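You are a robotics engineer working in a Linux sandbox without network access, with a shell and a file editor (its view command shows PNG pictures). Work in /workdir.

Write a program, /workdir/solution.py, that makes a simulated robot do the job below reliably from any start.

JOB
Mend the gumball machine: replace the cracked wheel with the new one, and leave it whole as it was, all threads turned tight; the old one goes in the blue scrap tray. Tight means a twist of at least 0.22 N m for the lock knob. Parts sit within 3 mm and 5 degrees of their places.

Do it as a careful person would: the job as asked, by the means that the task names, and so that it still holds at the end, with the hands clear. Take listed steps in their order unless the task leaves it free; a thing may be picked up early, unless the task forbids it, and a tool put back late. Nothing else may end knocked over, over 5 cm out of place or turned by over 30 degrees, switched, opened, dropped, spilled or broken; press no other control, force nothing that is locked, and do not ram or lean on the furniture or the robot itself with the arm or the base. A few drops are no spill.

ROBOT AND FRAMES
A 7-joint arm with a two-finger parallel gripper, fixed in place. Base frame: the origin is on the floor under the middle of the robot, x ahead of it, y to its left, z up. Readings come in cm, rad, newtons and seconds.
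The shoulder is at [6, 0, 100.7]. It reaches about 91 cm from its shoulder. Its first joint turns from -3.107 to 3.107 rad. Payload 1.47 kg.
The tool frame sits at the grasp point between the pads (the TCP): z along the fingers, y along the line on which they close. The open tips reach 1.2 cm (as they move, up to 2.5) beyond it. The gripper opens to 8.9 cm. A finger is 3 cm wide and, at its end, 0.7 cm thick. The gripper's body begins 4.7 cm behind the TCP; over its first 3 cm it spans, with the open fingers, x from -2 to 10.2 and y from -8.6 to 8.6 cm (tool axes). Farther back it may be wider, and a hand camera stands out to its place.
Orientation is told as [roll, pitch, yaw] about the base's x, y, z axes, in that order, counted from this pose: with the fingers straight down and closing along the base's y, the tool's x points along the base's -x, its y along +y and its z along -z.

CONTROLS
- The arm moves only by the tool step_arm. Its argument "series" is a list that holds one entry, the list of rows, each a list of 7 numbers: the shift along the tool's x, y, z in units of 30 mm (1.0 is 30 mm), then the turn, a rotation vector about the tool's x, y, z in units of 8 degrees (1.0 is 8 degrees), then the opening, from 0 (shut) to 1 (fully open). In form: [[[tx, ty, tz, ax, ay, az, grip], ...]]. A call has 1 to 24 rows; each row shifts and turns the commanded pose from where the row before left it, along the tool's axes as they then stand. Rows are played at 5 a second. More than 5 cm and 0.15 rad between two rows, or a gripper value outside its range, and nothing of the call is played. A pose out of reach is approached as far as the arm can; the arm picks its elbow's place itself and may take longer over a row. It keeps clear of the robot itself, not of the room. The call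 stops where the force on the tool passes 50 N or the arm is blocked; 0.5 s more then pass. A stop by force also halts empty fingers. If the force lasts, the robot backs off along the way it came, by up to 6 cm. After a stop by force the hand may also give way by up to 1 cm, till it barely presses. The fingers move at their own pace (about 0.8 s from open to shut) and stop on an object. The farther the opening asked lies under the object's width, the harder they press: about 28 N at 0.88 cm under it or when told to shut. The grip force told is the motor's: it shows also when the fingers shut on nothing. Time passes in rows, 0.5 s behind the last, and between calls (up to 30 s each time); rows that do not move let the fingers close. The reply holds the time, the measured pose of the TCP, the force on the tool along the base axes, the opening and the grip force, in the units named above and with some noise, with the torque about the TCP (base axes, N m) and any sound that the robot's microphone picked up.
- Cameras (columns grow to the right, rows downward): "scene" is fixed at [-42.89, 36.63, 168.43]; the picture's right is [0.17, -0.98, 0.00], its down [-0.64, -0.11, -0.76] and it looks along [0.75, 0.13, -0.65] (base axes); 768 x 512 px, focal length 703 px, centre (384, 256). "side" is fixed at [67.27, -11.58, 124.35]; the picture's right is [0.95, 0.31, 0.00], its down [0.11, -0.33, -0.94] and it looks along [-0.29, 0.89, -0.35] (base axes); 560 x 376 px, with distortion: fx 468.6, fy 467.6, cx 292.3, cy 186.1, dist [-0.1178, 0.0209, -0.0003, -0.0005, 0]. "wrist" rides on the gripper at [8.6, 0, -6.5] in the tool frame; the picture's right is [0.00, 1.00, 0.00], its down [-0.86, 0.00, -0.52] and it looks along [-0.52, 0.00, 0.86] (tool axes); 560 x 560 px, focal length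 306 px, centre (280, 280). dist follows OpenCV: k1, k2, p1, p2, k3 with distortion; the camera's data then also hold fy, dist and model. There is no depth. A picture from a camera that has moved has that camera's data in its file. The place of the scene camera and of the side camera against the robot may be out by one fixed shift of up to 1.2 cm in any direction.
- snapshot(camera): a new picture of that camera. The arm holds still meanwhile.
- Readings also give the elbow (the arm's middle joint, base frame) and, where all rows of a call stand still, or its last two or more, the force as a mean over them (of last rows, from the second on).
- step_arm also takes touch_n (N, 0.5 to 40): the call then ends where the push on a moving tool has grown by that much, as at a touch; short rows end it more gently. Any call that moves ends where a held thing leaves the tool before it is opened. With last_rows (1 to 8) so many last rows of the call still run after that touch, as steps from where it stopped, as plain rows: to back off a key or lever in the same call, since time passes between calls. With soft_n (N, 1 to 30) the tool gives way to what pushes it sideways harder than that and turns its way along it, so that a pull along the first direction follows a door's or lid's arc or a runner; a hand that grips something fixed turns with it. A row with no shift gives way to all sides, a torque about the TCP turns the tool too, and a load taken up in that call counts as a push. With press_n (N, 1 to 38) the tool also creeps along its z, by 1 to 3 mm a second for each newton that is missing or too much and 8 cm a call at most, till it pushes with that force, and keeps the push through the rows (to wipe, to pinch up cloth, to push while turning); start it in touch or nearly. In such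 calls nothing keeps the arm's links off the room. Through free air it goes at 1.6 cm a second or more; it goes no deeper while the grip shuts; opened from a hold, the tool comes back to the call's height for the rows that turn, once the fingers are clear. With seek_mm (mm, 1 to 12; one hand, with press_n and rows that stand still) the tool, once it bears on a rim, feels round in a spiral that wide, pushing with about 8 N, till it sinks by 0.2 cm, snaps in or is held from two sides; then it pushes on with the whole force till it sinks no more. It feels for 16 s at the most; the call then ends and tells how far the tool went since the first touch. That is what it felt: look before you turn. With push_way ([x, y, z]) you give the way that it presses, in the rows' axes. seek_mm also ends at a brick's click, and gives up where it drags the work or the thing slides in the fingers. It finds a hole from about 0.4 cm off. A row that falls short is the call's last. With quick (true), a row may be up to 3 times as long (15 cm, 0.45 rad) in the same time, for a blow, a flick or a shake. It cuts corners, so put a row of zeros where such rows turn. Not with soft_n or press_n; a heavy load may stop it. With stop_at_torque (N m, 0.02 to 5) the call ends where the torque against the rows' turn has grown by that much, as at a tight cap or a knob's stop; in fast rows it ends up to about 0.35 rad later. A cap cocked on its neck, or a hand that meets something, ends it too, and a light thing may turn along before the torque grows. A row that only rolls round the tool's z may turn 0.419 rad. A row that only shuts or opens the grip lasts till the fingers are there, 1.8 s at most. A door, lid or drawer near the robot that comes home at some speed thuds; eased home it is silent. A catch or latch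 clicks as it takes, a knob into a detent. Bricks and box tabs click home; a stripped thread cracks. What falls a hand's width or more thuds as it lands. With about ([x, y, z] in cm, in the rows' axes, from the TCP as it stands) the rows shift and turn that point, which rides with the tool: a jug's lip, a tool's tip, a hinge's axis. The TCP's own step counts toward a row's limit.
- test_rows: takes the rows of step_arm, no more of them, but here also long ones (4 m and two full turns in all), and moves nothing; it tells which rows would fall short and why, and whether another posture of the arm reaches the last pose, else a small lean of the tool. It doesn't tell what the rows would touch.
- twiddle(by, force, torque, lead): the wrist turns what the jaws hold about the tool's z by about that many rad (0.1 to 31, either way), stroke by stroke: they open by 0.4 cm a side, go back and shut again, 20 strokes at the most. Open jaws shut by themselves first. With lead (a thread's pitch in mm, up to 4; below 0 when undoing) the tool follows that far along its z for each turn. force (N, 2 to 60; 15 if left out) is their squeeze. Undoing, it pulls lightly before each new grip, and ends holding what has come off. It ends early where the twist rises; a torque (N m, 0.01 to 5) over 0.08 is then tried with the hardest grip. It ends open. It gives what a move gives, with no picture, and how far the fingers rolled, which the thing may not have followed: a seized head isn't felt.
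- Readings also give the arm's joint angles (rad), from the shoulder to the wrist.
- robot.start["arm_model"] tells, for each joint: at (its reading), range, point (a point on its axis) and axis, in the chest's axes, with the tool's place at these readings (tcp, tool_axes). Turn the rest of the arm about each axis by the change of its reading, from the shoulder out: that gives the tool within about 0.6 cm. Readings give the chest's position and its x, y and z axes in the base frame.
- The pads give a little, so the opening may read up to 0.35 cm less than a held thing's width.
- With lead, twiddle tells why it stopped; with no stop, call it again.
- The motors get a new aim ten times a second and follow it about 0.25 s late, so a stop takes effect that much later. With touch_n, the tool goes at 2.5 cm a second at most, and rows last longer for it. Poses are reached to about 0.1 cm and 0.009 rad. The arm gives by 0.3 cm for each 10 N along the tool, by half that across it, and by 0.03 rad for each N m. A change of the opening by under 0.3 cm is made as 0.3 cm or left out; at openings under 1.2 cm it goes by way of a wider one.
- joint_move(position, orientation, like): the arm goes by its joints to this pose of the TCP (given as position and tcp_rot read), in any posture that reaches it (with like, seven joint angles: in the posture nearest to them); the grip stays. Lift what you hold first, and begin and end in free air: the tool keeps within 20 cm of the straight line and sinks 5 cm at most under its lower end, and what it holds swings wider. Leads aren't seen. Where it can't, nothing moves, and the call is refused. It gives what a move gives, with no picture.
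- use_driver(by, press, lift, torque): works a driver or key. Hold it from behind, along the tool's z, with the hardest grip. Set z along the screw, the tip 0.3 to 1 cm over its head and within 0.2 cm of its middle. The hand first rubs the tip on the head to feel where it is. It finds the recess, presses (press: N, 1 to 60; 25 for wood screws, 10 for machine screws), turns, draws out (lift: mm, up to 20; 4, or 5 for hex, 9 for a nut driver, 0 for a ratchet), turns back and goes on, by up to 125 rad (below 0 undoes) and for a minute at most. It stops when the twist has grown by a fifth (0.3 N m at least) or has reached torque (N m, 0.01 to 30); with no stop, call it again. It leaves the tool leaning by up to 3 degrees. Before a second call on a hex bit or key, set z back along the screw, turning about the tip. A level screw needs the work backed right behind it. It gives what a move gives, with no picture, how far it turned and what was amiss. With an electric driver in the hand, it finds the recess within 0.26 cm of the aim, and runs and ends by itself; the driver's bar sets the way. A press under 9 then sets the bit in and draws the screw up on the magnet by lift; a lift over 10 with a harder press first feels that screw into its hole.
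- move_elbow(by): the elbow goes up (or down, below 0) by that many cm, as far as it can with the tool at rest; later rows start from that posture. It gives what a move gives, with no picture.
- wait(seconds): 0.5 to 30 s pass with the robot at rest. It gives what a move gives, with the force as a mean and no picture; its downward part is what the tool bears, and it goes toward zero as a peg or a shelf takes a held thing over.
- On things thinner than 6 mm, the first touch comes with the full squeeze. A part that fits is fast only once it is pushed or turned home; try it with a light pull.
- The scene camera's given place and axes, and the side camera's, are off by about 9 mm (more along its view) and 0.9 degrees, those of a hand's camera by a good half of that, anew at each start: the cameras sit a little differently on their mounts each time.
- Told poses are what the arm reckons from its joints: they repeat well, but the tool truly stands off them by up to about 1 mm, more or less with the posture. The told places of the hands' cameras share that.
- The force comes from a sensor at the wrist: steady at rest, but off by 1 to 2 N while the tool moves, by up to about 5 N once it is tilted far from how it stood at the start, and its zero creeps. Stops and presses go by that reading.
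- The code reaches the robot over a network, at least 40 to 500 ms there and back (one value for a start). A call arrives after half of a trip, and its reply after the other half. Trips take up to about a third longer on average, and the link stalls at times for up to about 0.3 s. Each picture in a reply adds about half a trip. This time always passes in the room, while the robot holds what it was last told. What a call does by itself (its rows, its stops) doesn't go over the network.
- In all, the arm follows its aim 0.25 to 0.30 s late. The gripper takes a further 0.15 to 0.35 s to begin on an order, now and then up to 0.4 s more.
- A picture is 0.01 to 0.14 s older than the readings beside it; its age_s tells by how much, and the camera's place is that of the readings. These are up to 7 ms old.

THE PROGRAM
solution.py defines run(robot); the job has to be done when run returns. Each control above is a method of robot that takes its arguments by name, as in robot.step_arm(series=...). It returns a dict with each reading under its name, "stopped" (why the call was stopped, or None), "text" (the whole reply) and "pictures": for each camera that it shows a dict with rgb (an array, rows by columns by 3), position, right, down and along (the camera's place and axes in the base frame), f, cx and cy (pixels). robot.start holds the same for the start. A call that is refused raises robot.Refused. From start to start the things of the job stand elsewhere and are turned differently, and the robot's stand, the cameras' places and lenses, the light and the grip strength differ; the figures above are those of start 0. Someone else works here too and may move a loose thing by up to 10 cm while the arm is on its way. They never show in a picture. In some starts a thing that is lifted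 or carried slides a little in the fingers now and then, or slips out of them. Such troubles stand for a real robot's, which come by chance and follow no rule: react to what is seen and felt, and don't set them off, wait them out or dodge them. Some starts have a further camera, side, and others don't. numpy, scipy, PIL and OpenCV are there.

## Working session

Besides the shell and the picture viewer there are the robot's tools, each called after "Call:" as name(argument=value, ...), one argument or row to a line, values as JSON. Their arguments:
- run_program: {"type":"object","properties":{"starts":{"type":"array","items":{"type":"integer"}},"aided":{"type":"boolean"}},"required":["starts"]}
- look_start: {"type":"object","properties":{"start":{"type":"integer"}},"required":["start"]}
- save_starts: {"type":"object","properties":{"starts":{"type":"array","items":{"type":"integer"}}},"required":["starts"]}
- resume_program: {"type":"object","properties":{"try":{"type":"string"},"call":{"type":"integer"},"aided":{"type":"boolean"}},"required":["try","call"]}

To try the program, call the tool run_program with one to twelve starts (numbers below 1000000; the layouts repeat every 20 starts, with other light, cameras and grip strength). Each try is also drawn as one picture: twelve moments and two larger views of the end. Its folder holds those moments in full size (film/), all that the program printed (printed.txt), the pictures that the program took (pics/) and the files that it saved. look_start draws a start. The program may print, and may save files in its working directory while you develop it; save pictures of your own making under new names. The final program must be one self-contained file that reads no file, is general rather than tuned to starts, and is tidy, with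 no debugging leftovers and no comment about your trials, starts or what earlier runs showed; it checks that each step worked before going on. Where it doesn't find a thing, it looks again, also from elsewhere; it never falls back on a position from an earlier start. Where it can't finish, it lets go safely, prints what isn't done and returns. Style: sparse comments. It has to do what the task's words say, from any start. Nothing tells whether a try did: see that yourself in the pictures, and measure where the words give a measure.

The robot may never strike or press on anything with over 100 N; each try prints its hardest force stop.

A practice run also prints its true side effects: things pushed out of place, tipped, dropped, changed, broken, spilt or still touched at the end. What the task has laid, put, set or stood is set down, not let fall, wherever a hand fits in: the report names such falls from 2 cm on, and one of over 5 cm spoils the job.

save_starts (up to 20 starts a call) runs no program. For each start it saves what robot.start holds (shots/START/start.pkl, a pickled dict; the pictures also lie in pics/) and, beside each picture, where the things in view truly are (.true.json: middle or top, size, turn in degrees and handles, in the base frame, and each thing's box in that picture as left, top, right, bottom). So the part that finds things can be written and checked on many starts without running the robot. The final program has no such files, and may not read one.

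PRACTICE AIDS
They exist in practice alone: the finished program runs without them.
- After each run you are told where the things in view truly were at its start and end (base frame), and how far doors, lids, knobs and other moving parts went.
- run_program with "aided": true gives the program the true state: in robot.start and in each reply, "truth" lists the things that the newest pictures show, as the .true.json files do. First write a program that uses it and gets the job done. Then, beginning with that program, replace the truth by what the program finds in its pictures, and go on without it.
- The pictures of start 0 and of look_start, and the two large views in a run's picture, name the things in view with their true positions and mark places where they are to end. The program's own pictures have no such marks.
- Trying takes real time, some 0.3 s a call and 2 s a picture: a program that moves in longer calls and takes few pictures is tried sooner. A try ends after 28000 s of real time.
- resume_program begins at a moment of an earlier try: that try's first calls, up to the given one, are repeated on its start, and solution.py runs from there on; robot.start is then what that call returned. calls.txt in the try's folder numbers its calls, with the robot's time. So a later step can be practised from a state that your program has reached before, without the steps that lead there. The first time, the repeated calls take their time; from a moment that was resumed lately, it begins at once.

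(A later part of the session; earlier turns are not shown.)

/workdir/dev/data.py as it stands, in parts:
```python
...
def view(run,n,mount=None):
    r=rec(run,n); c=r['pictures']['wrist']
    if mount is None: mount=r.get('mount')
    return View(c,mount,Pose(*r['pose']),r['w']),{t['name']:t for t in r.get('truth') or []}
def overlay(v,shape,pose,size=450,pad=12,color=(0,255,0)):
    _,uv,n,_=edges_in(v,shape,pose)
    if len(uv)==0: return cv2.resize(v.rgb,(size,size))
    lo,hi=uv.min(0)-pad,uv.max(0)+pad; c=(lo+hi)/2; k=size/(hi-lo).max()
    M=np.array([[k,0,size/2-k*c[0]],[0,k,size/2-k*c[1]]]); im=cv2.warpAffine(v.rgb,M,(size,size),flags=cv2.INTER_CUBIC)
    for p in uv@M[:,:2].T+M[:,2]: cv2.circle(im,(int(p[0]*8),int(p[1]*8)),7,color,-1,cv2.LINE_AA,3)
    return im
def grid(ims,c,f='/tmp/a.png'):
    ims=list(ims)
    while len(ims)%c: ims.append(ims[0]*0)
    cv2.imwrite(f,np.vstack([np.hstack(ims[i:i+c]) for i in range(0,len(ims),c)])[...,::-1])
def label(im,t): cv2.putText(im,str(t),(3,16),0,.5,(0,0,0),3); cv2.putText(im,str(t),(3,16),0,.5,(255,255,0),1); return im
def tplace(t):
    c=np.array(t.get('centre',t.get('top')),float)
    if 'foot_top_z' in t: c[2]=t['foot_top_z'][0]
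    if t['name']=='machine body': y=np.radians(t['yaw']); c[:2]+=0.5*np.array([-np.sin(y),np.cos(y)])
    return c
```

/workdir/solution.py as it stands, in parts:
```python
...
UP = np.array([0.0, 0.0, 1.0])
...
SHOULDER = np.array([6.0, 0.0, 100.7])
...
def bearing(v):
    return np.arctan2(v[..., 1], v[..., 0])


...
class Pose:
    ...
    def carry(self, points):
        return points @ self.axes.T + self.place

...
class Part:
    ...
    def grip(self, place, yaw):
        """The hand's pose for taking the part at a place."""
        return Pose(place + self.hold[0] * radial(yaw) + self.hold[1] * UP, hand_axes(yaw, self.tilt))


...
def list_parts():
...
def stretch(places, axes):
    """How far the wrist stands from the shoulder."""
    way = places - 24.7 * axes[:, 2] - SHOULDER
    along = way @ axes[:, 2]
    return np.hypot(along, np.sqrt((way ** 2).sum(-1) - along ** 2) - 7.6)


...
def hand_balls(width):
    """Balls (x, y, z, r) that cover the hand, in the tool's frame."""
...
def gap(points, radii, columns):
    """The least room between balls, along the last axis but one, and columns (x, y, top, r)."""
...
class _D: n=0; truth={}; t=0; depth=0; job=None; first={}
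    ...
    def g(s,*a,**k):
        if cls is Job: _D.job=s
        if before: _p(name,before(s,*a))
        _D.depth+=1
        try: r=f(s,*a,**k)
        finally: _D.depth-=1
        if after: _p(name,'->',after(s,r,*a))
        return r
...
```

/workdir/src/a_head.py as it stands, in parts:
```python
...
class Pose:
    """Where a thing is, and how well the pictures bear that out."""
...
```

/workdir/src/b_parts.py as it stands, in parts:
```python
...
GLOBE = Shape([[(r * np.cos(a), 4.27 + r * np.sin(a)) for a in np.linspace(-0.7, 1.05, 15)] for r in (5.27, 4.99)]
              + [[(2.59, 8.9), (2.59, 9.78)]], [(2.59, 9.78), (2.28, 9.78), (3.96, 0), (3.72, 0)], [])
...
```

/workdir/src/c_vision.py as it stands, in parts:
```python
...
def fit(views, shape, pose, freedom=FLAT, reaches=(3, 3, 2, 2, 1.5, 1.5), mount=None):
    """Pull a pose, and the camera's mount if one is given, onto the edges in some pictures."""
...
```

Call:
run_program(
  starts=[20,21,22,23,24,25,28,29,31,34,38,39],
  aided=true,
)

```text
start 20: the program ran to its end; ended at 771 s after 416 calls; force stops 0; side effects: none; picture: runs/035_start20/film.png
truly, at the start (base frame, cm): new wheel middle [38.5, 60.1, 75.0], turned -144.0 degrees; baffle plate middle [49.5, 50.2, 81.5], turned -45.0 degrees; clear globe middle [49.5, 50.2, 85.9], turned -45.0 degrees; globe lid middle [49.5, 50.2, 91.3], turned -45.0 degrees; lock knob middle [49.5, 50.2, 93.4], turned -45.0 degrees; cracked wheel middle [49.5, 50.2, 79.6], turned -45.0 degrees; blue scrap tray top [28.8, 71.4, 74.4], turned -28.0 degrees
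truly, at the end (base frame, cm): new wheel middle [49.5, 50.2, 79.6], turned -167.0 degrees; baffle plate middle [49.5, 50.2, 81.5], turned -46.0 degrees; clear globe middle [49.5, 50.2, 85.9], turned -45.0 degrees; globe lid middle [49.5, 50.2, 91.3], turned -45.0 degrees; lock knob middle [49.5, 50.2, 93.4], turned 81.0 degrees; cracked wheel middle [29.1, 71.5, 75.4], turned -22.0 degrees; blue scrap tray top [28.8, 71.4, 74.4], turned -28.0 degrees; machine body middle [49.1, 49.8, 83.7], turned -45.0 degrees
The machine is mended.

start 21: the program ran to its end; ended at 775 s after 407 calls; force stops 0; side effects: none; picture: runs/035_start21/film.png
truly, at the start (base frame, cm): new wheel middle [46.5, 51.1, 75.0], turned 172.0 degrees; baffle plate middle [53.0, 39.6, 81.5], turned -45.0 degrees; clear globe middle [53.0, 39.6, 85.9], turned -45.0 degrees; globe lid middle [53.0, 39.6, 91.3], turned -45.0 degrees; lock knob middle [53.0, 39.6, 93.4], turned -45.0 degrees; cracked wheel middle [53.0, 39.6, 79.6], turned -45.0 degrees; blue scrap tray top [29.9, 62.1, 74.4], turned -33.0 degrees
truly, at the end (base frame, cm): new wheel middle [53.1, 39.5, 79.6], turned -168.0 degrees; baffle plate middle [53.1, 39.5, 81.5], turned -45.0 degrees; clear globe middle [53.1, 39.5, 85.9], turned -46.0 degrees; globe lid middle [53.1, 39.5, 91.3], turned -45.0 degrees; lock knob middle [53.0, 39.5, 93.4], turned 74.0 degrees; cracked wheel middle [30.2, 62.2, 75.4], turned -16.0 degrees; blue scrap tray top [29.9, 62.1, 74.4], turned -33.0 degrees; machine body middle [52.6, 39.1, 83.7], turned -46.0 degrees
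The machine is mended.

start 22: the program ran to its end; ended at 753 s after 434 calls; force stops 0; side effects: none; picture: runs/035_start22/film.png
truly, at the start (base frame, cm): new wheel middle [30.4, 49.9, 75.0], turned 117.0 degrees; baffle plate middle [38.9, 39.6, 81.5], turned -45.0 degrees; clear globe middle [38.9, 39.6, 85.9], turned -45.0 degrees; globe lid middle [38.9, 39.6, 91.3], turned -45.0 degrees; lock knob middle [38.9, 39.6, 93.4], turned -45.0 degrees; cracked wheel middle [38.9, 39.6, 79.6], turned -45.0 degrees; blue scrap tray top [17.0, 61.8, 74.4], turned -19.0 degrees; blue scrap tray middle [17.0, 61.8, 75.1], turned -19.0 degrees
truly, at the end (base frame, cm): new wheel middle [38.9, 39.7, 79.6], turned 75.0 degrees; baffle plate middle [38.9, 39.6, 81.5], turned -47.0 degrees; clear globe middle [38.8, 39.6, 85.9], turned -45.0 degrees; globe lid middle [38.9, 39.6, 91.3], turned -44.0 degrees; lock knob middle [38.9, 39.6, 93.4], turned 101.0 degrees; cracked wheel middle [17.2, 61.9, 75.4], turned -15.0 degrees; blue scrap tray top [17.0, 61.8, 74.4], turned -19.0 degrees; machine body middle [38.5, 39.2, 83.7], turned -45.0 degrees
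The machine is mended.

start 23: the program ran to its end; ended at 659 s after 409 calls; force stops 0; side effects: none; picture: runs/035_start23/film.png
truly, at the start (base frame, cm): new wheel middle [26.0, 42.6, 75.0], turned 10.0 degrees; baffle plate middle [42.4, 36.1, 81.5], turned -45.0 degrees; clear globe middle [42.4, 36.1, 85.9], turned -45.0 degrees; globe lid middle [42.4, 36.1, 91.3], turned -45.0 degrees; lock knob middle [42.4, 36.1, 93.4], turned -45.0 degrees; cracked wheel middle [42.4, 36.1, 79.6], turned -45.0 degrees; blue scrap tray top [29.3, 59.3, 74.4], turned -39.0 degrees; machine body middle [42.0, 35.7, 83.7], turned -45.0 degrees
truly, at the end (base frame, cm): new wheel middle [42.4, 36.1, 79.6], turned -48.0 degrees; baffle plate middle [42.4, 36.1, 81.5], turned -45.0 degrees; clear globe middle [42.4, 36.1, 85.9], turned -44.0 degrees; globe lid middle [42.5, 36.1, 91.3], turned -40.0 degrees; lock knob middle [42.4, 36.1, 93.4], turned 82.0 degrees; cracked wheel middle [29.6, 59.4, 75.4], turned -26.0 degrees; blue scrap tray top [29.3, 59.3, 74.4], turned -39.0 degrees; machine body middle [42.0, 35.7, 83.7], turned -45.0 degrees; blue scrap tray middle [29.3, 59.3, 75.1], turned -39.0 degrees
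The machine is mended.

start 24: the program ran to its end; ended at 826 s after 462 calls; force stops 0; side effects: none; picture: runs/035_start24/film.png
truly, at the start (base frame, cm): new wheel middle [40.0, 61.2, 75.0], turned 146.0 degrees; baffle plate middle [49.5, 50.2, 81.5], turned -45.0 degrees; clear globe middle [49.5, 50.2, 85.9], turned -45.0 degrees; globe lid middle [49.5, 50.2, 91.3], turned -45.0 degrees; lock knob middle [49.5, 50.2, 93.4], turned -45.0 degrees; cracked wheel middle [49.5, 50.2, 79.6], turned -45.0 degrees; blue scrap tray top [31.1, 75.9, 74.4], turned -20.0 degrees; drawer lock key middle [44.9, 0.8, 82.8], turned to 0.0 degrees (shut 0.0, open 90.0); coin middle [53.7, -1.7, 82.1], turned 81.0 degrees; coin middle [49.3, -4.3, 82.3], turned -117.0 degrees; machine body middle [49.1, 49.8, 83.7], turned -45.0 degrees; coin middle [50.0, -5.4, 82.1], turned -81.0 degrees; coin middle [46.6, -7.1, 82.3], turned 45.0 degrees; coin middle [51.1, -6.2, 82.3], turned -62.0 degrees; coin middle [48.0, -7.4, 82.1], turned 151.0 degrees; minus key middle [66.3, -4.3, 92.7], slid to -0.0 (shut 0.0, open 0.3)
truly, at the end (base frame, cm): new wheel middle [49.5, 50.3, 79.6], turned 75.0 degrees; baffle plate middle [49.5, 50.3, 81.5], turned -45.0 degrees; clear globe middle [49.4, 50.2, 85.9], turned -43.0 degrees; globe lid middle [49.5, 50.3, 91.3], turned -43.0 degrees; lock knob middle [49.5, 50.2, 93.4], turned 81.0 degrees; cracked wheel middle [31.1, 76.1, 75.4], turned -7.0 degrees; blue scrap tray top [31.1, 75.9, 74.4], turned -20.0 degrees; machine body middle [49.1, 49.9, 83.7], turned -45.0 degrees
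truly, parts that move: drawer lock key turns from 0 (shut) to 90 (open) degrees: 0 at the start, 0 to 0 on the way, 0 at the end; minus key slides from 0 (shut) to 3 (open) mm: -0 at the start, -0 to -0 on the way, -0 at the end
the cracked wheel slipped out of the fingers
The machine is mended.

start 25: the program ran to its end; ended at 501 s after 300 calls; force stops 0; side effects: none; picture: runs/035_start25/film.png
truly, at the start (base frame, cm): new wheel middle [36.2, 36.0, 75.0], turned -44.0 degrees; baffle plate middle [49.5, 29.0, 81.5], turned -45.0 degrees; clear globe middle [49.5, 29.0, 85.9], turned -45.0 degrees; globe lid middle [49.5, 29.0, 91.3], turned -45.0 degrees; lock knob middle [49.5, 29.0, 93.4], turned -45.0 degrees; cracked wheel middle [49.5, 29.0, 79.6], turned -45.0 degrees; blue scrap tray top [33.4, 52.8, 74.4], turned -20.0 degrees; drawer lock key middle [44.9, -20.4, 82.8], turned to 0.0 degrees (shut 0.0, open 90.0); coin middle [53.7, -22.9, 82.1], turned 81.0 degrees; machine body middle [49.1, 28.6, 83.7], turned -45.0 degrees; coin middle [49.3, -25.5, 82.3], turned -117.0 degrees; coin middle [50.0, -26.6, 82.1], turned -81.0 degrees; coin middle [46.6, -28.4, 82.3], turned 45.0 degrees; coin middle [51.1, -27.4, 82.3], turned -62.0 degrees; minus key middle [66.3, -25.5, 92.7], slid to -0.0 (shut 0.0, open 0.3); void key middle [65.1, -26.7, 92.7], slid to -0.0 (shut 0.0, open 0.3)
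truly, at the end (base frame, cm): new wheel middle [49.5, 29.0, 79.6], turned -45.0 degrees; baffle plate middle [49.5, 29.1, 81.5], turned -33.0 degrees; clear globe middle [47.4, 45.1, 78.9], turned -29.0 degrees; globe lid middle [28.3, 42.0, 75.0], turned -23.0 degrees; lock knob middle [64.5, 31.0, 75.0], turned 135.0 degrees; cracked wheel middle [33.9, 53.1, 75.4], turned -16.0 degrees; blue scrap tray top [33.4, 52.8, 74.4], turned -20.0 degrees; machine body middle [49.1, 28.6, 83.7], turned -45.0 degrees; blue scrap tray middle [33.4, 52.8, 75.1], turned -20.0 degrees; gumball machine leaflet middle [63.3, 58.7, 87.3], turned -61.0 degrees
truly, parts that move: drawer lock key turns from 0 (shut) to 90 (open) degrees: 0 at the start, 0 to 0 on the way, 0 at the end; minus key slides from 0 (shut) to 3 (open) mm: -0 at the start, -0 to -0 on the way, -0 at the end; void key slides from 0 (shut) to 3 (open) mm: -0 at the start, -0 to -0 on the way, -0 at the end
Stopped: the baffle plate does not sit as it should. Not done: fit the baffle plate; fit the globe; fit the lid; screw the lock knob on; tighten the lock knob; look the machine over.

start 28: the program ran to its end; ended at 697 s after 433 calls; force stops 0; side effects: none; picture: runs/035_start28/film.png
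truly, at the start (base frame, cm): new wheel middle [46.4, 42.3, 75.0], turned -47.0 degrees; baffle plate middle [49.5, 29.0, 81.5], turned -45.0 degrees; clear globe middle [49.5, 29.0, 85.9], turned -45.0 degrees; globe lid middle [49.5, 29.0, 91.3], turned -45.0 degrees; lock knob middle [49.5, 29.0, 93.4], turned -45.0 degrees; cracked wheel middle [49.5, 29.0, 79.6], turned -45.0 degrees; blue scrap tray top [33.1, 53.0, 74.4], turned -22.0 degrees; machine body middle [49.1, 28.6, 83.7], turned -45.0 degrees
truly, at the end (base frame, cm): new wheel middle [50.5, 26.9, 79.6], turned -162.0 degrees; baffle plate middle [50.5, 26.9, 81.5], turned -161.0 degrees; clear globe middle [50.5, 26.8, 85.9], turned -163.0 degrees; globe lid middle [50.5, 26.9, 91.3], turned -162.0 degrees; lock knob middle [50.5, 26.9, 93.4], turned -38.0 degrees; cracked wheel middle [33.5, 53.1, 75.4], turned -15.0 degrees; blue scrap tray top [33.1, 53.0, 74.4], turned -22.0 degrees; machine body middle [50.3, 27.4, 83.7], turned -162.0 degrees; blue scrap tray middle [33.1, 53.0, 75.1], turned -22.0 degrees
Stopped: the lock knob could not be gripped. Not done: tighten the lock knob; look the machine over.

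start 29: the program ran to its end; ended at 390 s after 250 calls; force stops 0; side effects: none; picture: runs/035_start29/film.png
truly, at the start (base frame, cm): new wheel middle [35.3, 58.6, 75.0], turned -72.0 degrees; baffle plate middle [46.0, 46.7, 81.5], turned -45.0 degrees; clear globe middle [46.0, 46.7, 85.9], turned -45.0 degrees; globe lid middle [46.0, 46.7, 91.3], turned -45.0 degrees; lock knob middle [46.0, 46.7, 93.4], turned -45.0 degrees; cracked wheel middle [46.0, 46.7, 79.6], turned -45.0 degrees; blue scrap tray top [19.6, 66.5, 74.4], turned -48.0 degrees; drawer lock key middle [41.4, -2.8, 82.8], turned to 0.0 degrees (shut 0.0, open 90.0); coin middle [42.6, -9.1, 82.1], turned 79.0 degrees; coin middle [45.8, -7.8, 82.3], turned -117.0 degrees; coin middle [43.1, -10.7, 82.3], turned 45.0 degrees; coin middle [50.2, -5.2, 82.1], turned 81.0 degrees; coin middle [46.5, -9.0, 82.1], turned -81.0 degrees
truly, at the end (base frame, cm): new wheel middle [46.0, 46.7, 79.6], turned -44.0 degrees; baffle plate middle [31.0, 78.0, 74.9], turned -4.0 degrees; clear globe middle [46.0, 61.6, 78.9], turned -14.0 degrees; globe lid middle [33.0, 49.7, 75.0], turned -25.0 degrees; lock knob middle [46.9, 31.7, 75.0], turned 110.0 degrees; cracked wheel middle [19.7, 66.7, 75.4], turned -21.0 degrees; blue scrap tray top [19.6, 66.5, 74.4], turned -48.0 degrees; blue scrap tray middle [19.6, 66.5, 75.1], turned -48.0 degrees; machine body middle [45.6, 46.3, 83.7], turned -45.0 degrees; gumball machine leaflet middle [61.4, 75.6, 87.3], turned -35.0 degrees; folded orange t-shirt middle [20.2, 94.3, 77.1], turned -44.0 degrees; folded orange t-shirt middle [19.4, 93.9, 75.0], turned -46.0 degrees; peg middle [2.8, 84.9, 74.6], turned 50.0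 degrees
truly, parts that move: drawer lock key turns from 0 (shut) to 90 (open) degrees: 0 at the start, 0 to 0 on the way, 0 at the end; minus key slides from 0 (shut) to 3 (open) mm: -0 at the start, -0 to -0 on the way, -0 at the end; void key slides from 0 (shut) to 3 (open) mm: -0 at the start, -0 to -0 on the way, -0 at the end; escape key slides from 0 (shut) to 3 (open) mm: -0 at the start, -0 to -0 on the way, -0 at the end
the cracked wheel slipped out of the fingers
Stopped: there is no room for the hand at the baffle plate. Not done: fit the baffle plate; fit the globe; fit the lid; screw the lock knob on; tighten the lock knob; look the machine over.

start 31: the program ran to its end; ended at 465 s after 276 calls; force stops 0; side effects: none; picture: runs/035_start31/film.png
truly, at the start (base frame, cm): new wheel middle [18.7, 43.2, 75.0], turned -180.0 degrees; baffle plate middle [38.9, 32.5, 81.5], turned -45.0 degrees; clear globe middle [38.9, 32.5, 85.9], turned -45.0 degrees; globe lid middle [38.9, 32.5, 91.3], turned -45.0 degrees; lock knob middle [38.9, 32.5, 93.4], turned -45.0 degrees; cracked wheel middle [38.9, 32.5, 79.6], turned -45.0 degrees; blue scrap tray top [26.7, 54.4, 74.4], turned -48.0 degrees; minus key middle [55.7, -22.0, 92.7], slid to -0.0 (shut 0.0, open 0.3); void key middle [54.5, -23.2, 92.7], slid to -0.0 (shut 0.0, open 0.3); escape key middle [57.0, -23.3, 93.1], slid to -0.0 (shut 0.0, open 0.3); refund key middle [55.8, -24.5, 93.1], slid to -0.0 (shut 0.0, open 0.3); paid in key middle [58.3, -24.6, 93.6], slid to -0.0 (shut 0.0, open 0.3); number 0 key middle [51.8, -25.8, 92.7], slid to -0.0 (shut 0.0, open 0.3); paid out key middle [57.1, -25.8, 93.6], slid to -0.0 (shut 0.0, open 0.3); number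 1 key middle [53.8, -26.5, 93.2], slid to -0.0 (shut 0.0, open 0.3); hash key middle [59.7, -25.9, 94.1], slid to -0.0 (shut 0.0, open 0.3)
truly, at the end (base frame, cm): new wheel middle [38.9, 32.5, 79.6], turned -162.0 degrees; baffle plate middle [38.8, 32.6, 81.5], turned -44.0 degrees; clear globe middle [39.9, 47.5, 78.9], turned -39.0 degrees; globe lid middle [54.0, 37.4, 75.0], turned -119.0 degrees; lock knob middle [39.9, 18.6, 75.0], turned 130.0 degrees; cracked wheel middle [26.9, 54.4, 75.4], turned -25.0 degrees; blue scrap tray top [26.7, 54.4, 74.4], turned -48.0 degrees; machine body middle [38.5, 32.1, 83.7], turned -45.0 degrees; blue scrap tray middle [26.7, 54.4, 75.1], turned -48.0 degrees; gumball machine leaflet middle [52.1, 62.1, 87.3], turned -41.0 degrees
truly, parts that move: minus key slides from 0 (shut) to 3 (open) mm: -0 at the start, -0 to -0 on the way, -0 at the end; void key slides from 0 (shut) to 3 (open) mm: -0 at the start, -0 to -0 on the way, -0 at the end; escape key slides from 0 (shut) to 3 (open) mm: -0 at the start, -0 to -0 on the way, -0 at the end; refund key slides from 0 (shut) to 3 (open) mm: -0 at the start, -0 to -0 on the way, -0 at the end; paid in key slides from 0 (shut) to 3 (open) mm: -0 at the start, -0 to -0 on the way, -0 at the end; number 0 key slides from 0 (shut) to 3 (open) mm: -0 at the start, -0 to -0 on the way, -0 at the end; paid out key slides from 0 (shut) to 3 (open) mm: -0 at the start, -0 to -0 on the way, -0 at the end; number 1 key slides from 0 (shut) to 3 (open) mm: -0 at the start, -0 to -0 on the way, -0 at the end
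Stopped: the fingers did not get round the globe. Not done: fit the globe; fit the lid; screw the lock knob on; tighten the lock knob; look the machine over.

start 34: the program ran to its end; ended at 813 s after 428 calls; force stops 0; side effects: none; picture: runs/035_start34/film.png
truly, at the start (base frame, cm): new wheel middle [27.0, 45.4, 75.0], turned 114.0 degrees; baffle plate middle [35.3, 36.1, 81.5], turned -45.0 degrees; clear globe middle [35.3, 36.1, 85.9], turned -45.0 degrees; globe lid middle [35.3, 36.1, 91.3], turned -45.0 degrees; lock knob middle [35.3, 36.1, 93.4], turned -45.0 degrees; cracked wheel middle [35.3, 36.1, 79.6], turned -45.0 degrees; blue scrap tray top [15.7, 62.1, 74.4], turned -55.0 degrees; machine body middle [35.0, 35.7, 83.7], turned -45.0 degrees
truly, at the end (base frame, cm): new wheel middle [35.4, 36.0, 79.6], turned 76.0 degrees; baffle plate middle [35.4, 36.0, 81.5], turned -46.0 degrees; clear globe middle [46.3, 48.1, 78.9], turned -45.0 degrees; globe lid middle [31.4, 63.1, 75.0], turned -25.0 degrees; lock knob middle [18.3, 44.1, 75.0], turned 143.0 degrees; cracked wheel middle [15.8, 62.2, 75.4], turned -15.0 degrees; blue scrap tray top [15.7, 62.1, 74.4], turned -55.0 degrees; blue scrap tray middle [15.7, 62.1, 75.1], turned -55.0 degrees; machine body middle [35.0, 35.7, 83.7], turned -45.0 degrees; gumball machine leaflet middle [53.6, 68.9, 87.3], turned -42.0 degrees; folded orange t-shirt middle [9.6, 83.7, 77.1], turned -44.0 degrees; folded orange t-shirt middle [8.7, 83.3, 75.0], turned -46.0 degrees
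truly, parts that move: minus key slides from 0 (shut) to 3 (open) mm: -0 at the start, -0 to -0 on the way, -0 at the end
Stopped: the fingers did not get round the globe. Not done: fit the globe; fit the lid; screw the lock knob on; tighten the lock knob; look the machine over.

start 38: the program ran to its end; ended at 673 s after 419 calls; force stops 0; side effects: none; picture: runs/035_start38/film.png
truly, at the start (base frame, cm): new wheel middle [27.9, 47.5, 75.0], turned -109.0 degrees; baffle plate middle [38.9, 32.5, 81.5], turned -45.0 degrees; clear globe middle [38.9, 32.5, 85.9], turned -45.0 degrees; globe lid middle [38.9, 32.5, 91.3], turned -45.0 degrees; lock knob middle [38.9, 32.5, 93.4], turned -45.0 degrees; cracked wheel middle [38.9, 32.5, 79.6], turned -45.0 degrees; blue scrap tray top [13.4, 54.4, 74.4], turned -45.0 degrees; machine body middle [38.5, 32.1, 83.7], turned -45.0 degrees
truly, at the end (base frame, cm): new wheel middle [38.9, 32.5, 79.6], turned -167.0 degrees; baffle plate middle [38.9, 32.6, 81.5], turned -45.0 degrees; clear globe middle [38.9, 32.6, 85.9], turned -44.0 degrees; globe lid middle [38.9, 32.6, 91.3], turned -44.0 degrees; lock knob middle [38.9, 32.6, 93.4], turned 80.0 degrees; cracked wheel middle [13.6, 54.6, 75.4], turned -2.0 degrees; blue scrap tray top [13.4, 54.5, 74.4], turned -45.0 degrees; machine body middle [38.5, 32.2, 83.7], turned -45.0 degrees
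The machine is mended.

start 39: the program ran to its end; ended at 764 s after 401 calls; force stops 0; side effects: none; picture: runs/035_start39/film.png
truly, at the start (base frame, cm): new wheel middle [39.3, 38.7, 75.0], turned 51.0 degrees; baffle plate middle [53.0, 32.5, 81.5], turned -45.0 degrees; clear globe middle [53.0, 32.5, 85.9], turned -45.0 degrees; globe lid middle [53.0, 32.5, 91.3], turned -45.0 degrees; lock knob middle [53.0, 32.5, 93.4], turned -45.0 degrees; cracked wheel middle [53.0, 32.5, 79.6], turned -45.0 degrees; blue scrap tray top [34.8, 57.6, 74.4], turned -68.0 degrees
truly, at the end (base frame, cm): new wheel middle [53.1, 32.5, 79.6], turned 75.0 degrees; baffle plate middle [53.1, 32.5, 81.5], turned -45.0 degrees; clear globe middle [53.1, 32.4, 85.9], turned -41.0 degrees; globe lid middle [53.1, 32.5, 91.3], turned -46.0 degrees; lock knob middle [53.1, 32.5, 93.4], turned 72.0 degrees; cracked wheel middle [35.0, 57.6, 75.4], turned -11.0 degrees; blue scrap tray top [34.8, 57.6, 74.4], turned -68.0 degrees; machine body middle [52.7, 32.1, 83.7], turned -46.0 degrees
truly, parts that move: drawer lock key turns from 0 (shut) to 90 (open) degrees: 0 at the start, 0 to 0 on the way, 0 at the end
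The machine is mended.
```

```bash
cd /workdir; echo == 28; awk '/screw_on/{f=1} f' runs/035_start28/log.txt | cut -c1-150; echo == 31; awk '/take globe/{n++} n==2' runs/035_start31/log.txt | cut -c1-170 | head -24
```

```text
== 28
 502  screw_on lock knob
 508     look s52 [49.46 29.18 97.24] j [ 0.2  0.2  0.5  1.8 -0.1  1.2 -1.5]
 508   note_machine -> True [49.44 29.11 73.87] sc 0.61 yaw -0 lean 0.0 ERR [-0.01  0.16 -0.13] (true yaw -45.0 tilt 0)
 508   note_hold -> hold [0.08 0.   2.62] [49.42 29.22 94.62] sc 0.49 yaw -143 lean 0.6 ERR [-0.08  0.12  0.02] (true yaw 120.0 tilt 1)
 508   thread lock knob
 510      look s53 [49.53 29.12 96.94] j [ 0.2  0.2  0.5  1.8 -0.1  1.2 -1.5]
 510    note_hold -> hold [0.12 0.02 2.6 ] [49.46 29.22 94.34] sc 0.52 yaw -143 lean 0.1 ERR [-0.04  0.22  0.04] (true yaw 120.0 tilt 0)
 515      > [49.49, 29.11, 95.62] F [0.0, 0.1, -1.0] w 2.66 stopped in row 12: the force on the tool changed by as much as was asked; the commanded po
 521     > [49.56, 29.05, 95.54] F [3.9, 0.9, -0.7] w 2.66 stopped in row 8: the force on the tool changed by as much as was asked; the commanded pose
 528   grasp -> True w 2.66 F [-0.9 -2.2 -0.3] hold [0.05 0.   2.72] g 26.8
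 532     roll 4.53 T 0.03 z 95.49 F [-0.5 -1.8  2.8] k 102.0 92.9 m -45.0 
 540   grasp -> True w 2.63 F [ 0.5  0.3 -0.4] hold [0.07 0.   2.85] g 26.8
 543     roll 4.54 T 0.03 z 95.54 F [-1.1 -0.8  3.5] k -162.0 92.8 m -45.0 
 552   grasp -> True w 2.63 F [ 1.1  2.4 -0.5] hold [-0.05  0.    2.79] g 26.8
 556     roll 4.54 T 0.03 z 95.39 F [ 0.7 -0.9  2.7] k -67.0 92.7 m -45.0 
 563   grasp -> True w 2.66 F [-1.3 -1.8  0. ] hold [-0.02  0.    2.75] g 26.8
 567     roll 4.54 T 0.03 z 95.28 F [ 1.3 -2.6  3.1] k 29.0 92.7 m -45.0 
 576   grasp -> True w 2.66 F [ 1.3  1.3 -1.1] hold [-0.06 -0.    2.85] g 26.8
 580     roll 4.54 T 0.03 z 95.32 F [-2.5 -2.8  3.6] k 125.0 92.6 m -45.0 
 588   grasp -> True w 2.66 F [ 1.   2.  -0.8] hold [ 0.1  -0.    2.86] g 26.8
 592     roll 4.54 T 0.03 z 95.25 F [1.1 1.3 2.7] k -139.0 92.5 m -45.0 
 601   grasp -> True w 2.66 F [ 0.8  2.1 -0.6] hold [0.01 0.   2.79] g 26.8
 605     roll 4.53 T 0.03 z 95.08 F [-0.5  0.1  3. ] k -42.0 92.4 m -45.0 
 612   grasp -> True w 2.63 F [-1.2 -1.4 -0.6] hold [-0.    0.    2.77] g 26.8
 616     > [49.51, 29.04, 95.05] F [0.1, 0.4, -0.1] w 2.63 stopped in row 11: the torque grew by the amount asked; the commanded pose is now the measu
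 616     roll 3.58 T -0.14 z 95.05 F [ 0.1  0.4 -0.1] k 112.0 92.4 m -45.0 
 616  tighten 
 624   grasp -> True w 2.63 F [ 0.3  0.5 -0.6] hold [ 0.04 -0.    1.84] g 26.8
 626     roll 0.73 T 0.11 z 94.14 F [ 3.9  0.5 -0.6] k 83.0 92.4 m -49.0 
 633   grasp -> True w 2.63 F [ 3.1 -0.7 -0.7] hold [ 0.01 -0.    1.92] g 26.8
 636     roll 0.73 T 0.20 z 94.18 F [ 2.5 -4.  -0.2] k 71.0 92.4 m -55.0 
 644      > [49.33, 28.85, 95.16] F [-5.4, -3.9, 2.0] w 2.66 
 644   grasp -> True w 2.66 F [-5.4 -3.9  2. ] hold [0.02 0.   2.89] g 26.8
 644     > [49.27, 28.84, 95.15] F [-5.5, -4.5, 3.3] w 2.66 
 651     > [49.73, 28.71, 95.07] F [5.6, -2.7, -0.7] w 2.63 
 651     roll 0.88 T 0.11 z 95.07 F [ 5.6 -2.7 -0.7] k 45.0 92.4 m -80.0 
 657      > [49.28, 28.8, 94.1] F [-4.8, -3.8, -0.1] w 2.63 
 657   grasp -> True w 2.63 F [-4.8 -3.8 -0.1] hold [0.04 0.   1.83] g 26.8
 660     roll 0.74 T 0.21 z 94.02 F [ 4.  -1.  -0.9] k 28.0 92.4 m -96.0 
 667      > [49.23, 28.77, 95.0] F [-5.2, -3.1, 1.3] w 2.63 
 667   grasp -> True w 2.63 F [-5.2 -3.1  1.3] hold [-0.    0.    2.73] g 26.8
 668     > [49.23, 28.77, 95.0] F [-5.4, -3.1, 1.1] w 2.63 
 675     > [49.52, 28.54, 94.93] F [1.5, -4.8, -0.3] w 2.63 
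 675     roll 0.87 T 0.07 z 94.93 F [ 1.5 -4.8 -0.3] k -1.0 92.4 m -125.0 
 678     > [49.11, 28.93, 95.01] F [-5.2, -1.3, 0.0] w 4.43 
 679     > [49.4, 28.89, 94.31] F [-6.4, -2.2, 2.4] w 4.46 
 681      > [49.34, 28.74, 94.29] F [-7.3, -3.9, 3.7] w 2.66 
 681   grasp -> True w 2.66 F [-7.3 -3.9  3.7] hold [0.1  0.   2.02] g 26.8
 682     > [49.35, 28.74, 94.29] F [-6.9, -3.7, 3.4] w 2.66 
 685     > [50.01, 28.57, 94.2] F [6.4, -3.7, -0.7] w 2.63 
 685     roll 0.74 T 0.08 z 94.2 F [ 6.4 -3.7 -0.7] k -37.0 92.5 m -161.0 2
 686     > [50.08, 28.52, 94.18] F [5.7, -2.7, -0.7] w 2.63 
 692      > [49.16, 29.2, 95.05] F [-5.1, 3.6, 0.2] w 0.0 
 695   grasp -> False w 4.36 F [ 0.3  0.  -0.6] hold [0.1  0.   2.02] g 26.8
 695  let_go 
== 31
 417  take globe
 421     look s36 [37.5  47.04 89.27] j [ 0.4  0.4  0.7  2.  -0.7  0.8 -1.7]
 421   note_part -> True globe [40.07 47.37 73.97] sc 0.38 yaw 6 lean 0.0 ERR [ 0.17 -0.13 -0.03] (true yaw -39.0 tilt 0)
 423     look s37 [39.71 47.32 89.81] j [ 0.4  0.4  0.7  1.9 -0.7  0.8 -1.8]
 423   note_part -> False globe [40.07 47.37 73.97] sc 0.38 yaw 6 lean 0.0 ERR [ 0.17 -0.13 -0.03] (true yaw -39.0 tilt 0)
 426     look s38 [37.61 46.97 89.3 ] j [ 0.4  0.4  0.7  2.  -0.7  0.8 -1.8]
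 426   note_part -> False globe [40.07 47.37 73.97] sc 0.38 yaw 6 lean 0.0 ERR [ 0.17 -0.13 -0.03] (true yaw -39.0 tilt 0)
 426   note_part -> False globe [40.07 47.37 73.97] sc 0.38 yaw 6 lean 0.0 ERR [ 0.17 -0.13 -0.03] (true yaw -39.0 tilt 0)
 426   hunt globe
 430      look s39 [ 31.38  43.11 101.37] j [ 0.1  0.   0.9  1.9 -0.1  1.1 -2.5]
 430    note_part -> True globe [39.83 47.38 73.97] sc 0.42 yaw 6 lean 0.0 ERR [-0.07 -0.12 -0.03] (true yaw -39.0 tilt 0)
 434     look s40 [37.28 47.03 89.23] j [ 0.4  0.4  0.8  2.  -0.7  0.8 -1.8]
 434   note_part -> False globe [39.83 47.38 73.97] sc 0.42 yaw 6 lean 0.0 ERR [-0.07 -0.12 -0.03] (true yaw -39.0 tilt 0)
 434   note_part -> False globe [39.83 47.38 73.97] sc 0.42 yaw 6 lean 0.0 ERR [-0.07 -0.12 -0.03] (true yaw -39.0 tilt 0)
 434   hunt globe
 438      look s41 [ 31.09  43.16 101.41] j [ 0.1  0.   1.   1.9 -0.1  1.1 -2.5]
 438    note_part -> True globe [39.87 47.37 73.97] sc 0.43 yaw 6 lean 0.0 ERR [-0.03 -0.13 -0.03] (true yaw -39.0 tilt 0)
 442     look s42 [37.26 46.92 89.22] j [ 0.3  0.4  0.8  2.  -0.8  0.8 -1.7]
 442   note_part -> False globe [39.87 47.37 73.97] sc 0.43 yaw 6 lean 0.0 ERR [-0.03 -0.13 -0.03] (true yaw -39.0 tilt 0)
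 442   note_part -> False globe [39.87 47.37 73.97] sc 0.43 yaw 6 lean 0.0 ERR [-0.03 -0.13 -0.03] (true yaw -39.0 tilt 0)
 442   hunt globe
 446      look s43 [ 31.12  43.1  101.3 ] j [ 0.   0.   1.   1.9 -0.1  1.1 -2.5]
 446    note_part -> True globe [39.89 47.4  73.97] sc 0.41 yaw 6 lean 0.0 ERR [-0.01 -0.1  -0.03] (true yaw -39.0 tilt 0)
 452     look s44 [37.38 46.93 89.31] j [ 0.3  0.4  0.8  2.  -0.8  0.8 -1.7]
```

```bash
cd /workdir && echo == 25; awk '/take baffle/{n++} n>=2' runs/035_start25/log.txt | grep -v look | cut -c1-170 | head -50; echo == 29;  awk '/take cracked/{n++} n>=1' runs/035_start29/log.txt | cut -c1-170 | head -22; tail -12 runs/035_start29/log.txt | cut -c1-170; grep plan_spots runs/035_start29/log.txt
```

```text
== 25
 345  take baffle plate
 349   note_part -> True baffle plate [17.46 55.06 74.01] sc 0.81 yaw 2 lean 0.0 ERR [-0.04  0.16  0.01] (true yaw 3.0 tilt 0)
 352   note_part -> True baffle plate [17.48 55.1  74.01] sc 0.74 yaw 2 lean 0.0 ERR [-0.02  0.2   0.01] (true yaw 3.0 tilt 0)
 357   note_part -> True baffle plate [17.53 55.11 74.01] sc 0.62 yaw 3 lean 0.0 ERR [0.03 0.21 0.01] (true yaw 3.0 tilt 0)
 359   grasp -> True w 1.76 F [ 0.7 -0.8 -0.2] hold [ 1.51 -0.    3.11] g 21.7
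 360  put_on baffle plate
 366   note_machine -> True [49.43 29.16 74.01] sc 0.64 yaw 0 lean 0.0 ERR [-0.02  0.2   0.01] (true yaw -45.0 tilt 0)
 366   note_hold -> hold [1.6  0.13 3.  ] [43.37 30.33 94.77] sc 0.71 yaw -45 lean 0.1 ERR [-0.03  0.13  0.07] (true yaw -44.0 tilt 0)
 366   thread baffle plate
 368    note_hold -> hold [1.62 0.15 2.97] [49.4  29.22 94.47] sc 0.74 yaw -45 lean 0.1 ERR [0.   0.12 0.07] (true yaw -44.0 tilt 0)
 383     > [48.93, 29.16, 84.11] F [0.8, -1.0, 0.2] w 1.67 stopped in row 13: the force on the tool changed by as much as was asked; the commanded pose now lies on the ro
 383   release [49.52 29.21 80.78] sc 0.00 yaw -45 lean 0.1 ERR [0.02 0.21 0.08] (true yaw -33.0 tilt 0) F [ 0.8 -1.   0.2]
 390   note_machine -> True [49.41 29.17 74.01] sc 0.71 yaw 0 lean 0.0 ERR [-0.04  0.21  0.01] (true yaw -45.0 tilt 0)
 390   see_seated -> baffle plate [49.41 29.2  80.72] sc 0.77 yaw -33 lean 0.0 ERR [-0.09  0.2   0.02] (true yaw -33.0 tilt 0)
 390  sits_well -> False
 390  take baffle plate
 392   note_machine -> True [49.4  29.17 74.01] sc 0.71 yaw 0 lean 0.0 ERR [-0.05  0.21  0.01] (true yaw -45.0 tilt 0)
 392   see_seated -> baffle plate [49.4  29.2  80.72] sc 0.78 yaw -33 lean 0.0 ERR [-0.1   0.2   0.02] (true yaw -33.0 tilt 0)
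 403   grasp -> True w 1.67 F [ 0.6 -3.1  0. ] hold [1.57 0.   3.04] g 21.7
 410  put_on baffle plate
 412   note_machine -> True [49.43 29.16 74.01] sc 0.63 yaw 0 lean 0.0 ERR [-0.02  0.21  0.01] (true yaw -45.0 tilt 0)
 412   note_hold -> hold [1.52 0.11 3.03] [43.91 31.01 94.67] sc 0.68 yaw -41 lean 0.3 ERR [0.01 0.11 0.07] (true yaw -41.0 tilt 0)
 412   thread baffle plate
 415    note_hold -> hold [1.48 0.09 3.07] [49.54 29.11 94.37] sc 0.74 yaw -41 lean 0.3 ERR [0.04 0.11 0.07] (true yaw -41.0 tilt 0)
 423     > [48.78, 29.25, 95.25] F [0.6, -0.9, -1.7] w 1.67 stopped in row 4: the force on the tool changed by as much as was asked; the commanded pose now lies on the ro
 426     > [48.79, 29.25, 95.2] F [0.2, -1.1, -1.7] w 1.67 stopped in row 2: the force on the tool changed by as much as was asked; the commanded pose now lies on the row
 436     > [48.79, 29.24, 84.05] F [0.3, -0.9, 0.0] w 1.67 stopped in row 13: the force on the tool changed by as much as was asked; the commanded pose now lies on the ro
 436   release [49.53 29.1  80.73] sc 0.00 yaw -41 lean 0.4 ERR [0.03 0.1  0.03] (true yaw -41.0 tilt 0) F [ 0.3 -0.9  0. ]
 442   note_machine -> True [49.43 29.14 74.01] sc 0.71 yaw 0 lean 0.0 ERR [-0.02  0.19  0.01] (true yaw -45.0 tilt 0)
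 442   see_seated -> baffle plate [49.5  29.14 80.72] sc 0.79 yaw -41 lean 0.0 ERR [-0.    0.14  0.02] (true yaw -41.0 tilt 0)
 442  sits_well -> False
 442  take baffle plate
 445   note_machine -> True [49.43 29.14 74.01] sc 0.71 yaw 0 lean 0.0 ERR [-0.02  0.19  0.01] (true yaw -45.0 tilt 0)
 445   see_seated -> baffle plate [49.5  29.14 80.72] sc 0.79 yaw -41 lean 0.0 ERR [-0.    0.14  0.02] (true yaw -41.0 tilt 0)
 456   grasp -> True w 1.76 F [ 0.2 -1.6 -0.4] hold [1.54 0.   3.03] g 21.7
 462     > [48.85, 29.14, 94.66] F [-0.1, -2.0, -1.6] w 1.64 stopped in row 23: the force on the tool changed by as much as was asked; the commanded pose now lies on the 
 466  put_on baffle plate
 468   note_machine -> True [49.42 29.15 74.01] sc 0.65 yaw 0 lean 0.0 ERR [-0.03  0.19  0.01] (true yaw -45.0 tilt 0)
 468   note_hold -> hold [1.54 0.1  3.04] [43.72 30.36 94.59] sc 0.72 yaw -33 lean 1.1 ERR [0.02 0.16 0.09] (true yaw -33.0 tilt 1)
 468   thread baffle plate
 472    note_hold -> hold [1.56 0.12 3.  ] [49.48 29.22 94.43] sc 0.73 yaw -33 lean 0.4 ERR [-0.02  0.12  0.03] (true yaw -33.0 tilt 0)
 476      > [48.92, 29.13, 96.54] F [0.1, -0.9, -1.0] w 1.64 stopped in row 12: the force on the tool changed by as much as was asked; the commanded pose now lies on the 
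 479    note_hold -> hold [1.54 0.11 2.98] [49.4  29.19 94.46] sc 0.73 yaw -34 lean 0.3 ERR [-0.1   0.09  0.06] (true yaw -33.0 tilt 0)
 494     > [48.88, 29.18, 84.06] F [0.2, -0.9, 0.1] w 1.64 stopped in row 13: the force on the tool changed by as much as was asked; the commanded pose now lies on the ro
 494   release [49.47 29.17 80.75] sc 0.00 yaw -34 lean 0.3 ERR [-0.03  0.17  0.05] (true yaw -33.0 tilt 0) F [ 0.2 -0.9  0.1]
 501   note_machine -> True [49.41 29.16 74.01] sc 0.72 yaw 0 lean 0.0 ERR [-0.04  0.21  0.01] (true yaw -45.0 tilt 0)
 501   see_seated -> baffle plate [49.44 29.19 80.73] sc 0.80 yaw -33 lean 0.0 ERR [-0.06  0.09  0.03] (true yaw -33.0 tilt 0)
 501  sits_well -> False
 501  let_go 
== 29
 267  take cracked wheel
 272     look s21 [ 40.08  45.72 100.12] j [ 0.7  0.1  0.4  2.  -0.8  0.8 -1.7]
 272   note_machine -> True [46.02 46.74 74.  ] sc 0.67 yaw 0 lean 0.0 ERR [0.07 0.09 0.  ] (true yaw -45.0 tilt 0)
 272   see_seated -> cracked wheel [45.97 46.73 78.7 ] sc 0.69 yaw 45 lean 0.0 ERR [-0.03  0.03  0.1 ] (true yaw -45.0 tilt 0)
 283   grasp -> True w 2.16 F [-0.6  0.1 -0.5] hold [1.78 0.   3.44] g 28.7
 286     > [45.35, 46.71, 86.98] F [-0.5, 0.0, -1.4] w 0.6 stopped in row 11: the held thing left the tool; the commanded pose is now the measured one
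 286  recover cracked wheel
 290  take cracked wheel
 293     look s22 [ 40.15  45.84 100.1 ] j [ 0.7  0.1  0.4  2.  -0.8  0.8 -1.7]
 293   note_machine -> True [46.01 46.72 74.  ] sc 0.66 yaw 0 lean 0.0 ERR [0.06 0.07 0.  ] (true yaw -45.0 tilt 0)
 293   see_seated -> cracked wheel [45.99 46.69 78.67] sc 0.70 yaw 40 lean 0.0 ERR [0.09 0.09 0.07] (true yaw -50.0 tilt 0)
 304   grasp -> True w 2.12 F [-0.3  1.  -0.2] hold [1.72 0.   3.4 ] g 28.7
 312  scrap cracked wheel
 318     look s23 [13.48 61.94 89.75] j [ 1.1  0.4  0.6  1.9 -1.2  0.8 -1.4]
 318   note_tray -> True [19.73 66.72 74.  ] sc 0.94 yaw 42 lean 0.0 ERR [0.13 0.22 0.  ] (true yaw -48.0 tilt 0)
 321     look s24 [19.15 66.34 82.6 ] j [ 1.1  0.7  0.5  1.7 -1.3  0.7 -1.4]
 321   note_hold -> hold [ 1.7  -0.08  3.34] [19.75 66.68 78.91] sc 0.63 yaw 69 lean 0.1 ERR [0.05 0.08 0.01] (true yaw -21.0 tilt 0)
 325     > [19.07, 66.36, 78.13] F [-0.4, 0.2, -0.1] w 2.12 stopped in row 13: the force on the tool changed by as much as was asked; the commanded pose now lies on the r
 325   release [19.67 66.7  74.44] sc 0.00 yaw 69 lean 0.1 ERR [0.07 0.   0.04] (true yaw -21.0 tilt 0) F [-0.4  0.2 -0.1]
 329     look s25 [19.09 66.34 82.55] j [ 1.1  0.7  0.5  1.7 -1.3  0.7 -1.4]
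 329   note_part -> True cracked wheel [19.72 66.71 74.4 ] sc 0.78 yaw 69 lean 0.0 ERR [0.02 0.01 0.  ] (true yaw -21.0 tilt 0)
 329  take new wheel
 372  take baffle plate
 376     look s32 [33.23 66.09 88.97] j [ 0.8  0.7  0.5  1.6 -1.1  0.4 -2. ]
 376   note_part -> True baffle plate [36.12 69.73 74.  ] sc 0.75 yaw -4 lean 0.0 ERR [0.02 0.03 0.  ] (true yaw -5.0 tilt 0)
 378     look s33 [35.75 69.2  81.87] j [ 0.8  0.9  0.4  1.4 -1.2  0.4 -2. ]
 378   note_part -> True baffle plate [36.16 69.75 74.  ] sc 0.76 yaw -4 lean 0.0 ERR [0.06 0.05 0.  ] (true yaw -5.0 tilt 0)
 383     look s34 [35.82 69.23 77.35] j [ 0.9  1.   0.4  1.4 -1.3  0.4 -1.9]
 383   note_part -> False baffle plate [36.16 69.75 74.  ] sc 0.76 yaw -4 lean 0.0 ERR [ 5.16 -8.25  0.  ] (true yaw -4.0 tilt 0)
 386   grasp -> False w 3.2 F [ 0.1  0.4 -0.7] hold [ 1.79 -0.07  3.31] g 28.7
 390     look s35 [33.3  66.09 88.98] j [ 0.8  0.7  0.5  1.6 -1.1  0.4 -2. ]
 390   note_part -> False baffle plate [36.16 69.75 74.  ] sc 0.76 yaw -4 lean 0.0 ERR [ 5.16 -8.25  0.  ] (true yaw -4.0 tilt 0)
 390   note_part -> True baffle plate [31.04 78.04 74.  ] sc 0.74 yaw -4 lean 0.0 ERR [0.04 0.04 0.  ] (true yaw -4.0 tilt 0)
 390  let_go 
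 144   plan_spots -> {'globe': ([46.0, 63.0], 40), 'baffle plate': ([36.0, 70.0], 50), 'lid': ([33.0, 50.0], 30), 'lock knob': ([47.0, 32.0], -40)}
 172   plan_spots -> {'globe': ([46.0, 63.0], 40), 'baffle plate': ([36.0, 70.0], 50), 'lid': ([33.0, 50.0], 30)}
 205   plan_spots -> {'globe': ([46.0, 62.0], 40), 'baffle plate': ([36.0, 70.0], 50)}
 252   plan_spots -> {'baffle plate': ([36.0, 70.0], 50)}
```

```bash
cd /workdir && cat dev/data.py | head -60; cat > /tmp/r.py <<'EOF'
import sys; sys.path.insert(0,'/workdir')
from solution import *
p=list_parts()[3]
place=np.array([31.04,78.04,74.])
cols=np.array([[46,61.6,83.8,5.3],[33,49.7,76,3],[19.6,66.5,76.2,6]]+[[19.6+5*np.cos(a),66.5+5*np.sin(a),76.2,3] for a in np.radians(-48+45+np.arange(4)*90)])
for sw in np.radians([-30,-15,0,15,30,45,60]):
    yaw=bearing(place-SHOULDER)-sw; g=p.grip(place,yaw); b=hand_balls(3.2)
    print(np.degrees(sw).round(),stretch(g.place,g.axes).round(1),stretch(g.place+5*UP,g.axes).round(1),gap(g.carry(b[:,:3]),b[:,3],cols).round(1))
EOF
python3 /tmp/r.py; for s in 20 21 22 23 24 25 28 29 31 34 38 39; do echo $s $(grep -h 'note_part.*globe' runs/035_start$s/log.txt | grep -o 'True globe.* sc [0-9.]*\|False' | sed 's/True.*sc//' | tr '\n' ' ' | cut -c1-100); done
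```

```text
import sys,glob,pickle,importlib,time,numpy as np,cv2
exec(compile(''.join(open(f).read() for f in sorted(glob.glob('/workdir/src/[a-z]_*.py'))),'sol','exec'),globals())
np.set_printoptions(precision=2,suppress=True,linewidth=170)
def rdir(run):
    a,_,b=str(run).partition('_'); return glob.glob(f'/workdir/runs/{int(a):03d}_*'+(f'start{b}' if b else ''))[0]
def rec(run,n):
    r=pickle.load(open(f'{rdir(run)}/s{n:03d}.pkl','rb'))
    if 'png' in r: r['pictures']['wrist']['rgb']=cv2.imdecode(r['png'],1)
    return r
def view(run,n,mount=None):
    r=rec(run,n); c=r['pictures']['wrist']
    if mount is None: mount=r.get('mount')
    return View(c,mount,Pose(*r['pose']),r['w']),{t['name']:t for t in r.get('truth') or []}
def overlay(v,shape,pose,size=450,pad=12,color=(0,255,0)):
    _,uv,n,_=edges_in(v,shape,pose)
    if len(uv)==0: return cv2.resize(v.rgb,(size,size))
    lo,hi=uv.min(0)-pad,uv.max(0)+pad; c=(lo+hi)/2; k=size/(hi-lo).max()
    M=np.array([[k,0,size/2-k*c[0]],[0,k,size/2-k*c[1]]]); im=cv2.warpAffine(v.rgb,M,(size,size),flags=cv2.INTER_CUBIC)
    for p in uv@M[:,:2].T+M[:,2]: cv2.circle(im,(int(p[0]*8),int(p[1]*8)),7,color,-1,cv2.LINE_AA,3)
    return im
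def grid(ims,c,f='/tmp/a.png'):
    ims=list(ims)
    while len(ims)%c: ims.append(ims[0]*0)
    cv2.imwrite(f,np.vstack([np.hstack(ims[i:i+c]) for i in range(0,len(ims),c)])[...,::-1])
def label(im,t): cv2.putText(im,str(t),(3,16),0,.5,(0,0,0),3); cv2.putText(im,str(t),(3,16),0,.5,(255,255,0),1); return im
def tplace(t):
    c=np.array(t.get('centre',t.get('top')),float)
    if 'foot_top_z' in t: c[2]=t['foot_top_z'][0]
    if t['name']=='machine body': y=np.radians(t['yaw']); c[:2]+=0.5*np.array([-np.sin(y),np.cos(y)])
    return c
-30.0 62.5 62.1 4.4
-15.0 61.1 60.7 1.5
0.0 60.7 60.2 -0.1
15.0 61.1 60.7 -0.1
30.0 62.5 62.1 -0.1
45.0 64.9 64.6 -0.1
60.0 68.0 67.9 0.2
20 0.40 False False 0.43 False False 0.46 0.39 0.39 0.40
21 0.46 0.45 0.46 0.46
22 False 0.39 0.39 0.38 0.43
23 0.48 0.45 0.47 0.47
24 0.49 0.46 0.50 0.52
25 0.43
28 0.43 0.43 0.42 0.41
29 False False 0.40
31 False 0.43 0.38 False False False 0.42 False False 0.43 False False 0.41 False False 0.41 Fals
34 False False False False False False False 0.47 False False False False False False False False 0.4
38 0.46 0.40 0.42 0.47
39 0.54 0.50 0.54 0.46
```

```bash
cd /workdir && grep -B1 'note_part.*globe' runs/035_start34/log.txt | grep look | awk '{print $3}' | tr '\n' ' '; cat > /tmp/g.py <<'EOF'
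import sys; sys.path.insert(0,'/workdir/dev')
from data import *
ims=[]
for run,n in (('35_31',36),('35_31',37),('35_31',39),('35_34',int(sys.argv[1])),('35_34',int(sys.argv[2])),('35_29',int(sys.argv[3]))):
    v,t=view(run,n); p=fit([v],GLOBE,Pose(tplace(t['clear globe'])))
    ims.append(label(overlay(v,GLOBE,p,400),'%s %d %.2f'%(run,n,p.score)))
grid(ims,3)
EOF
grep -B1 'note_part.*globe' runs/035_start29/log.txt | grep look | awk '{print $3}' | tr '\n' ' '
```

```text
s15 s16 s17 s18 s19 s20 s21 s46 s47 s48 s49 s50 s51 s52 s53 s54 s55 s56 s57 s58 s59 s60 s61 s62 s63 s64 s65 s66 s67 s68 s69 s70 s71 s72 s73 s74 s75 s76 s77 s78 s79 s80 s81 s82 s83 s84 s85 s86 s87 s15 s16 s17 
```

```bash
cd /workdir && python3 /tmp/g.py 15 46 15
```

```text
(no output)
```

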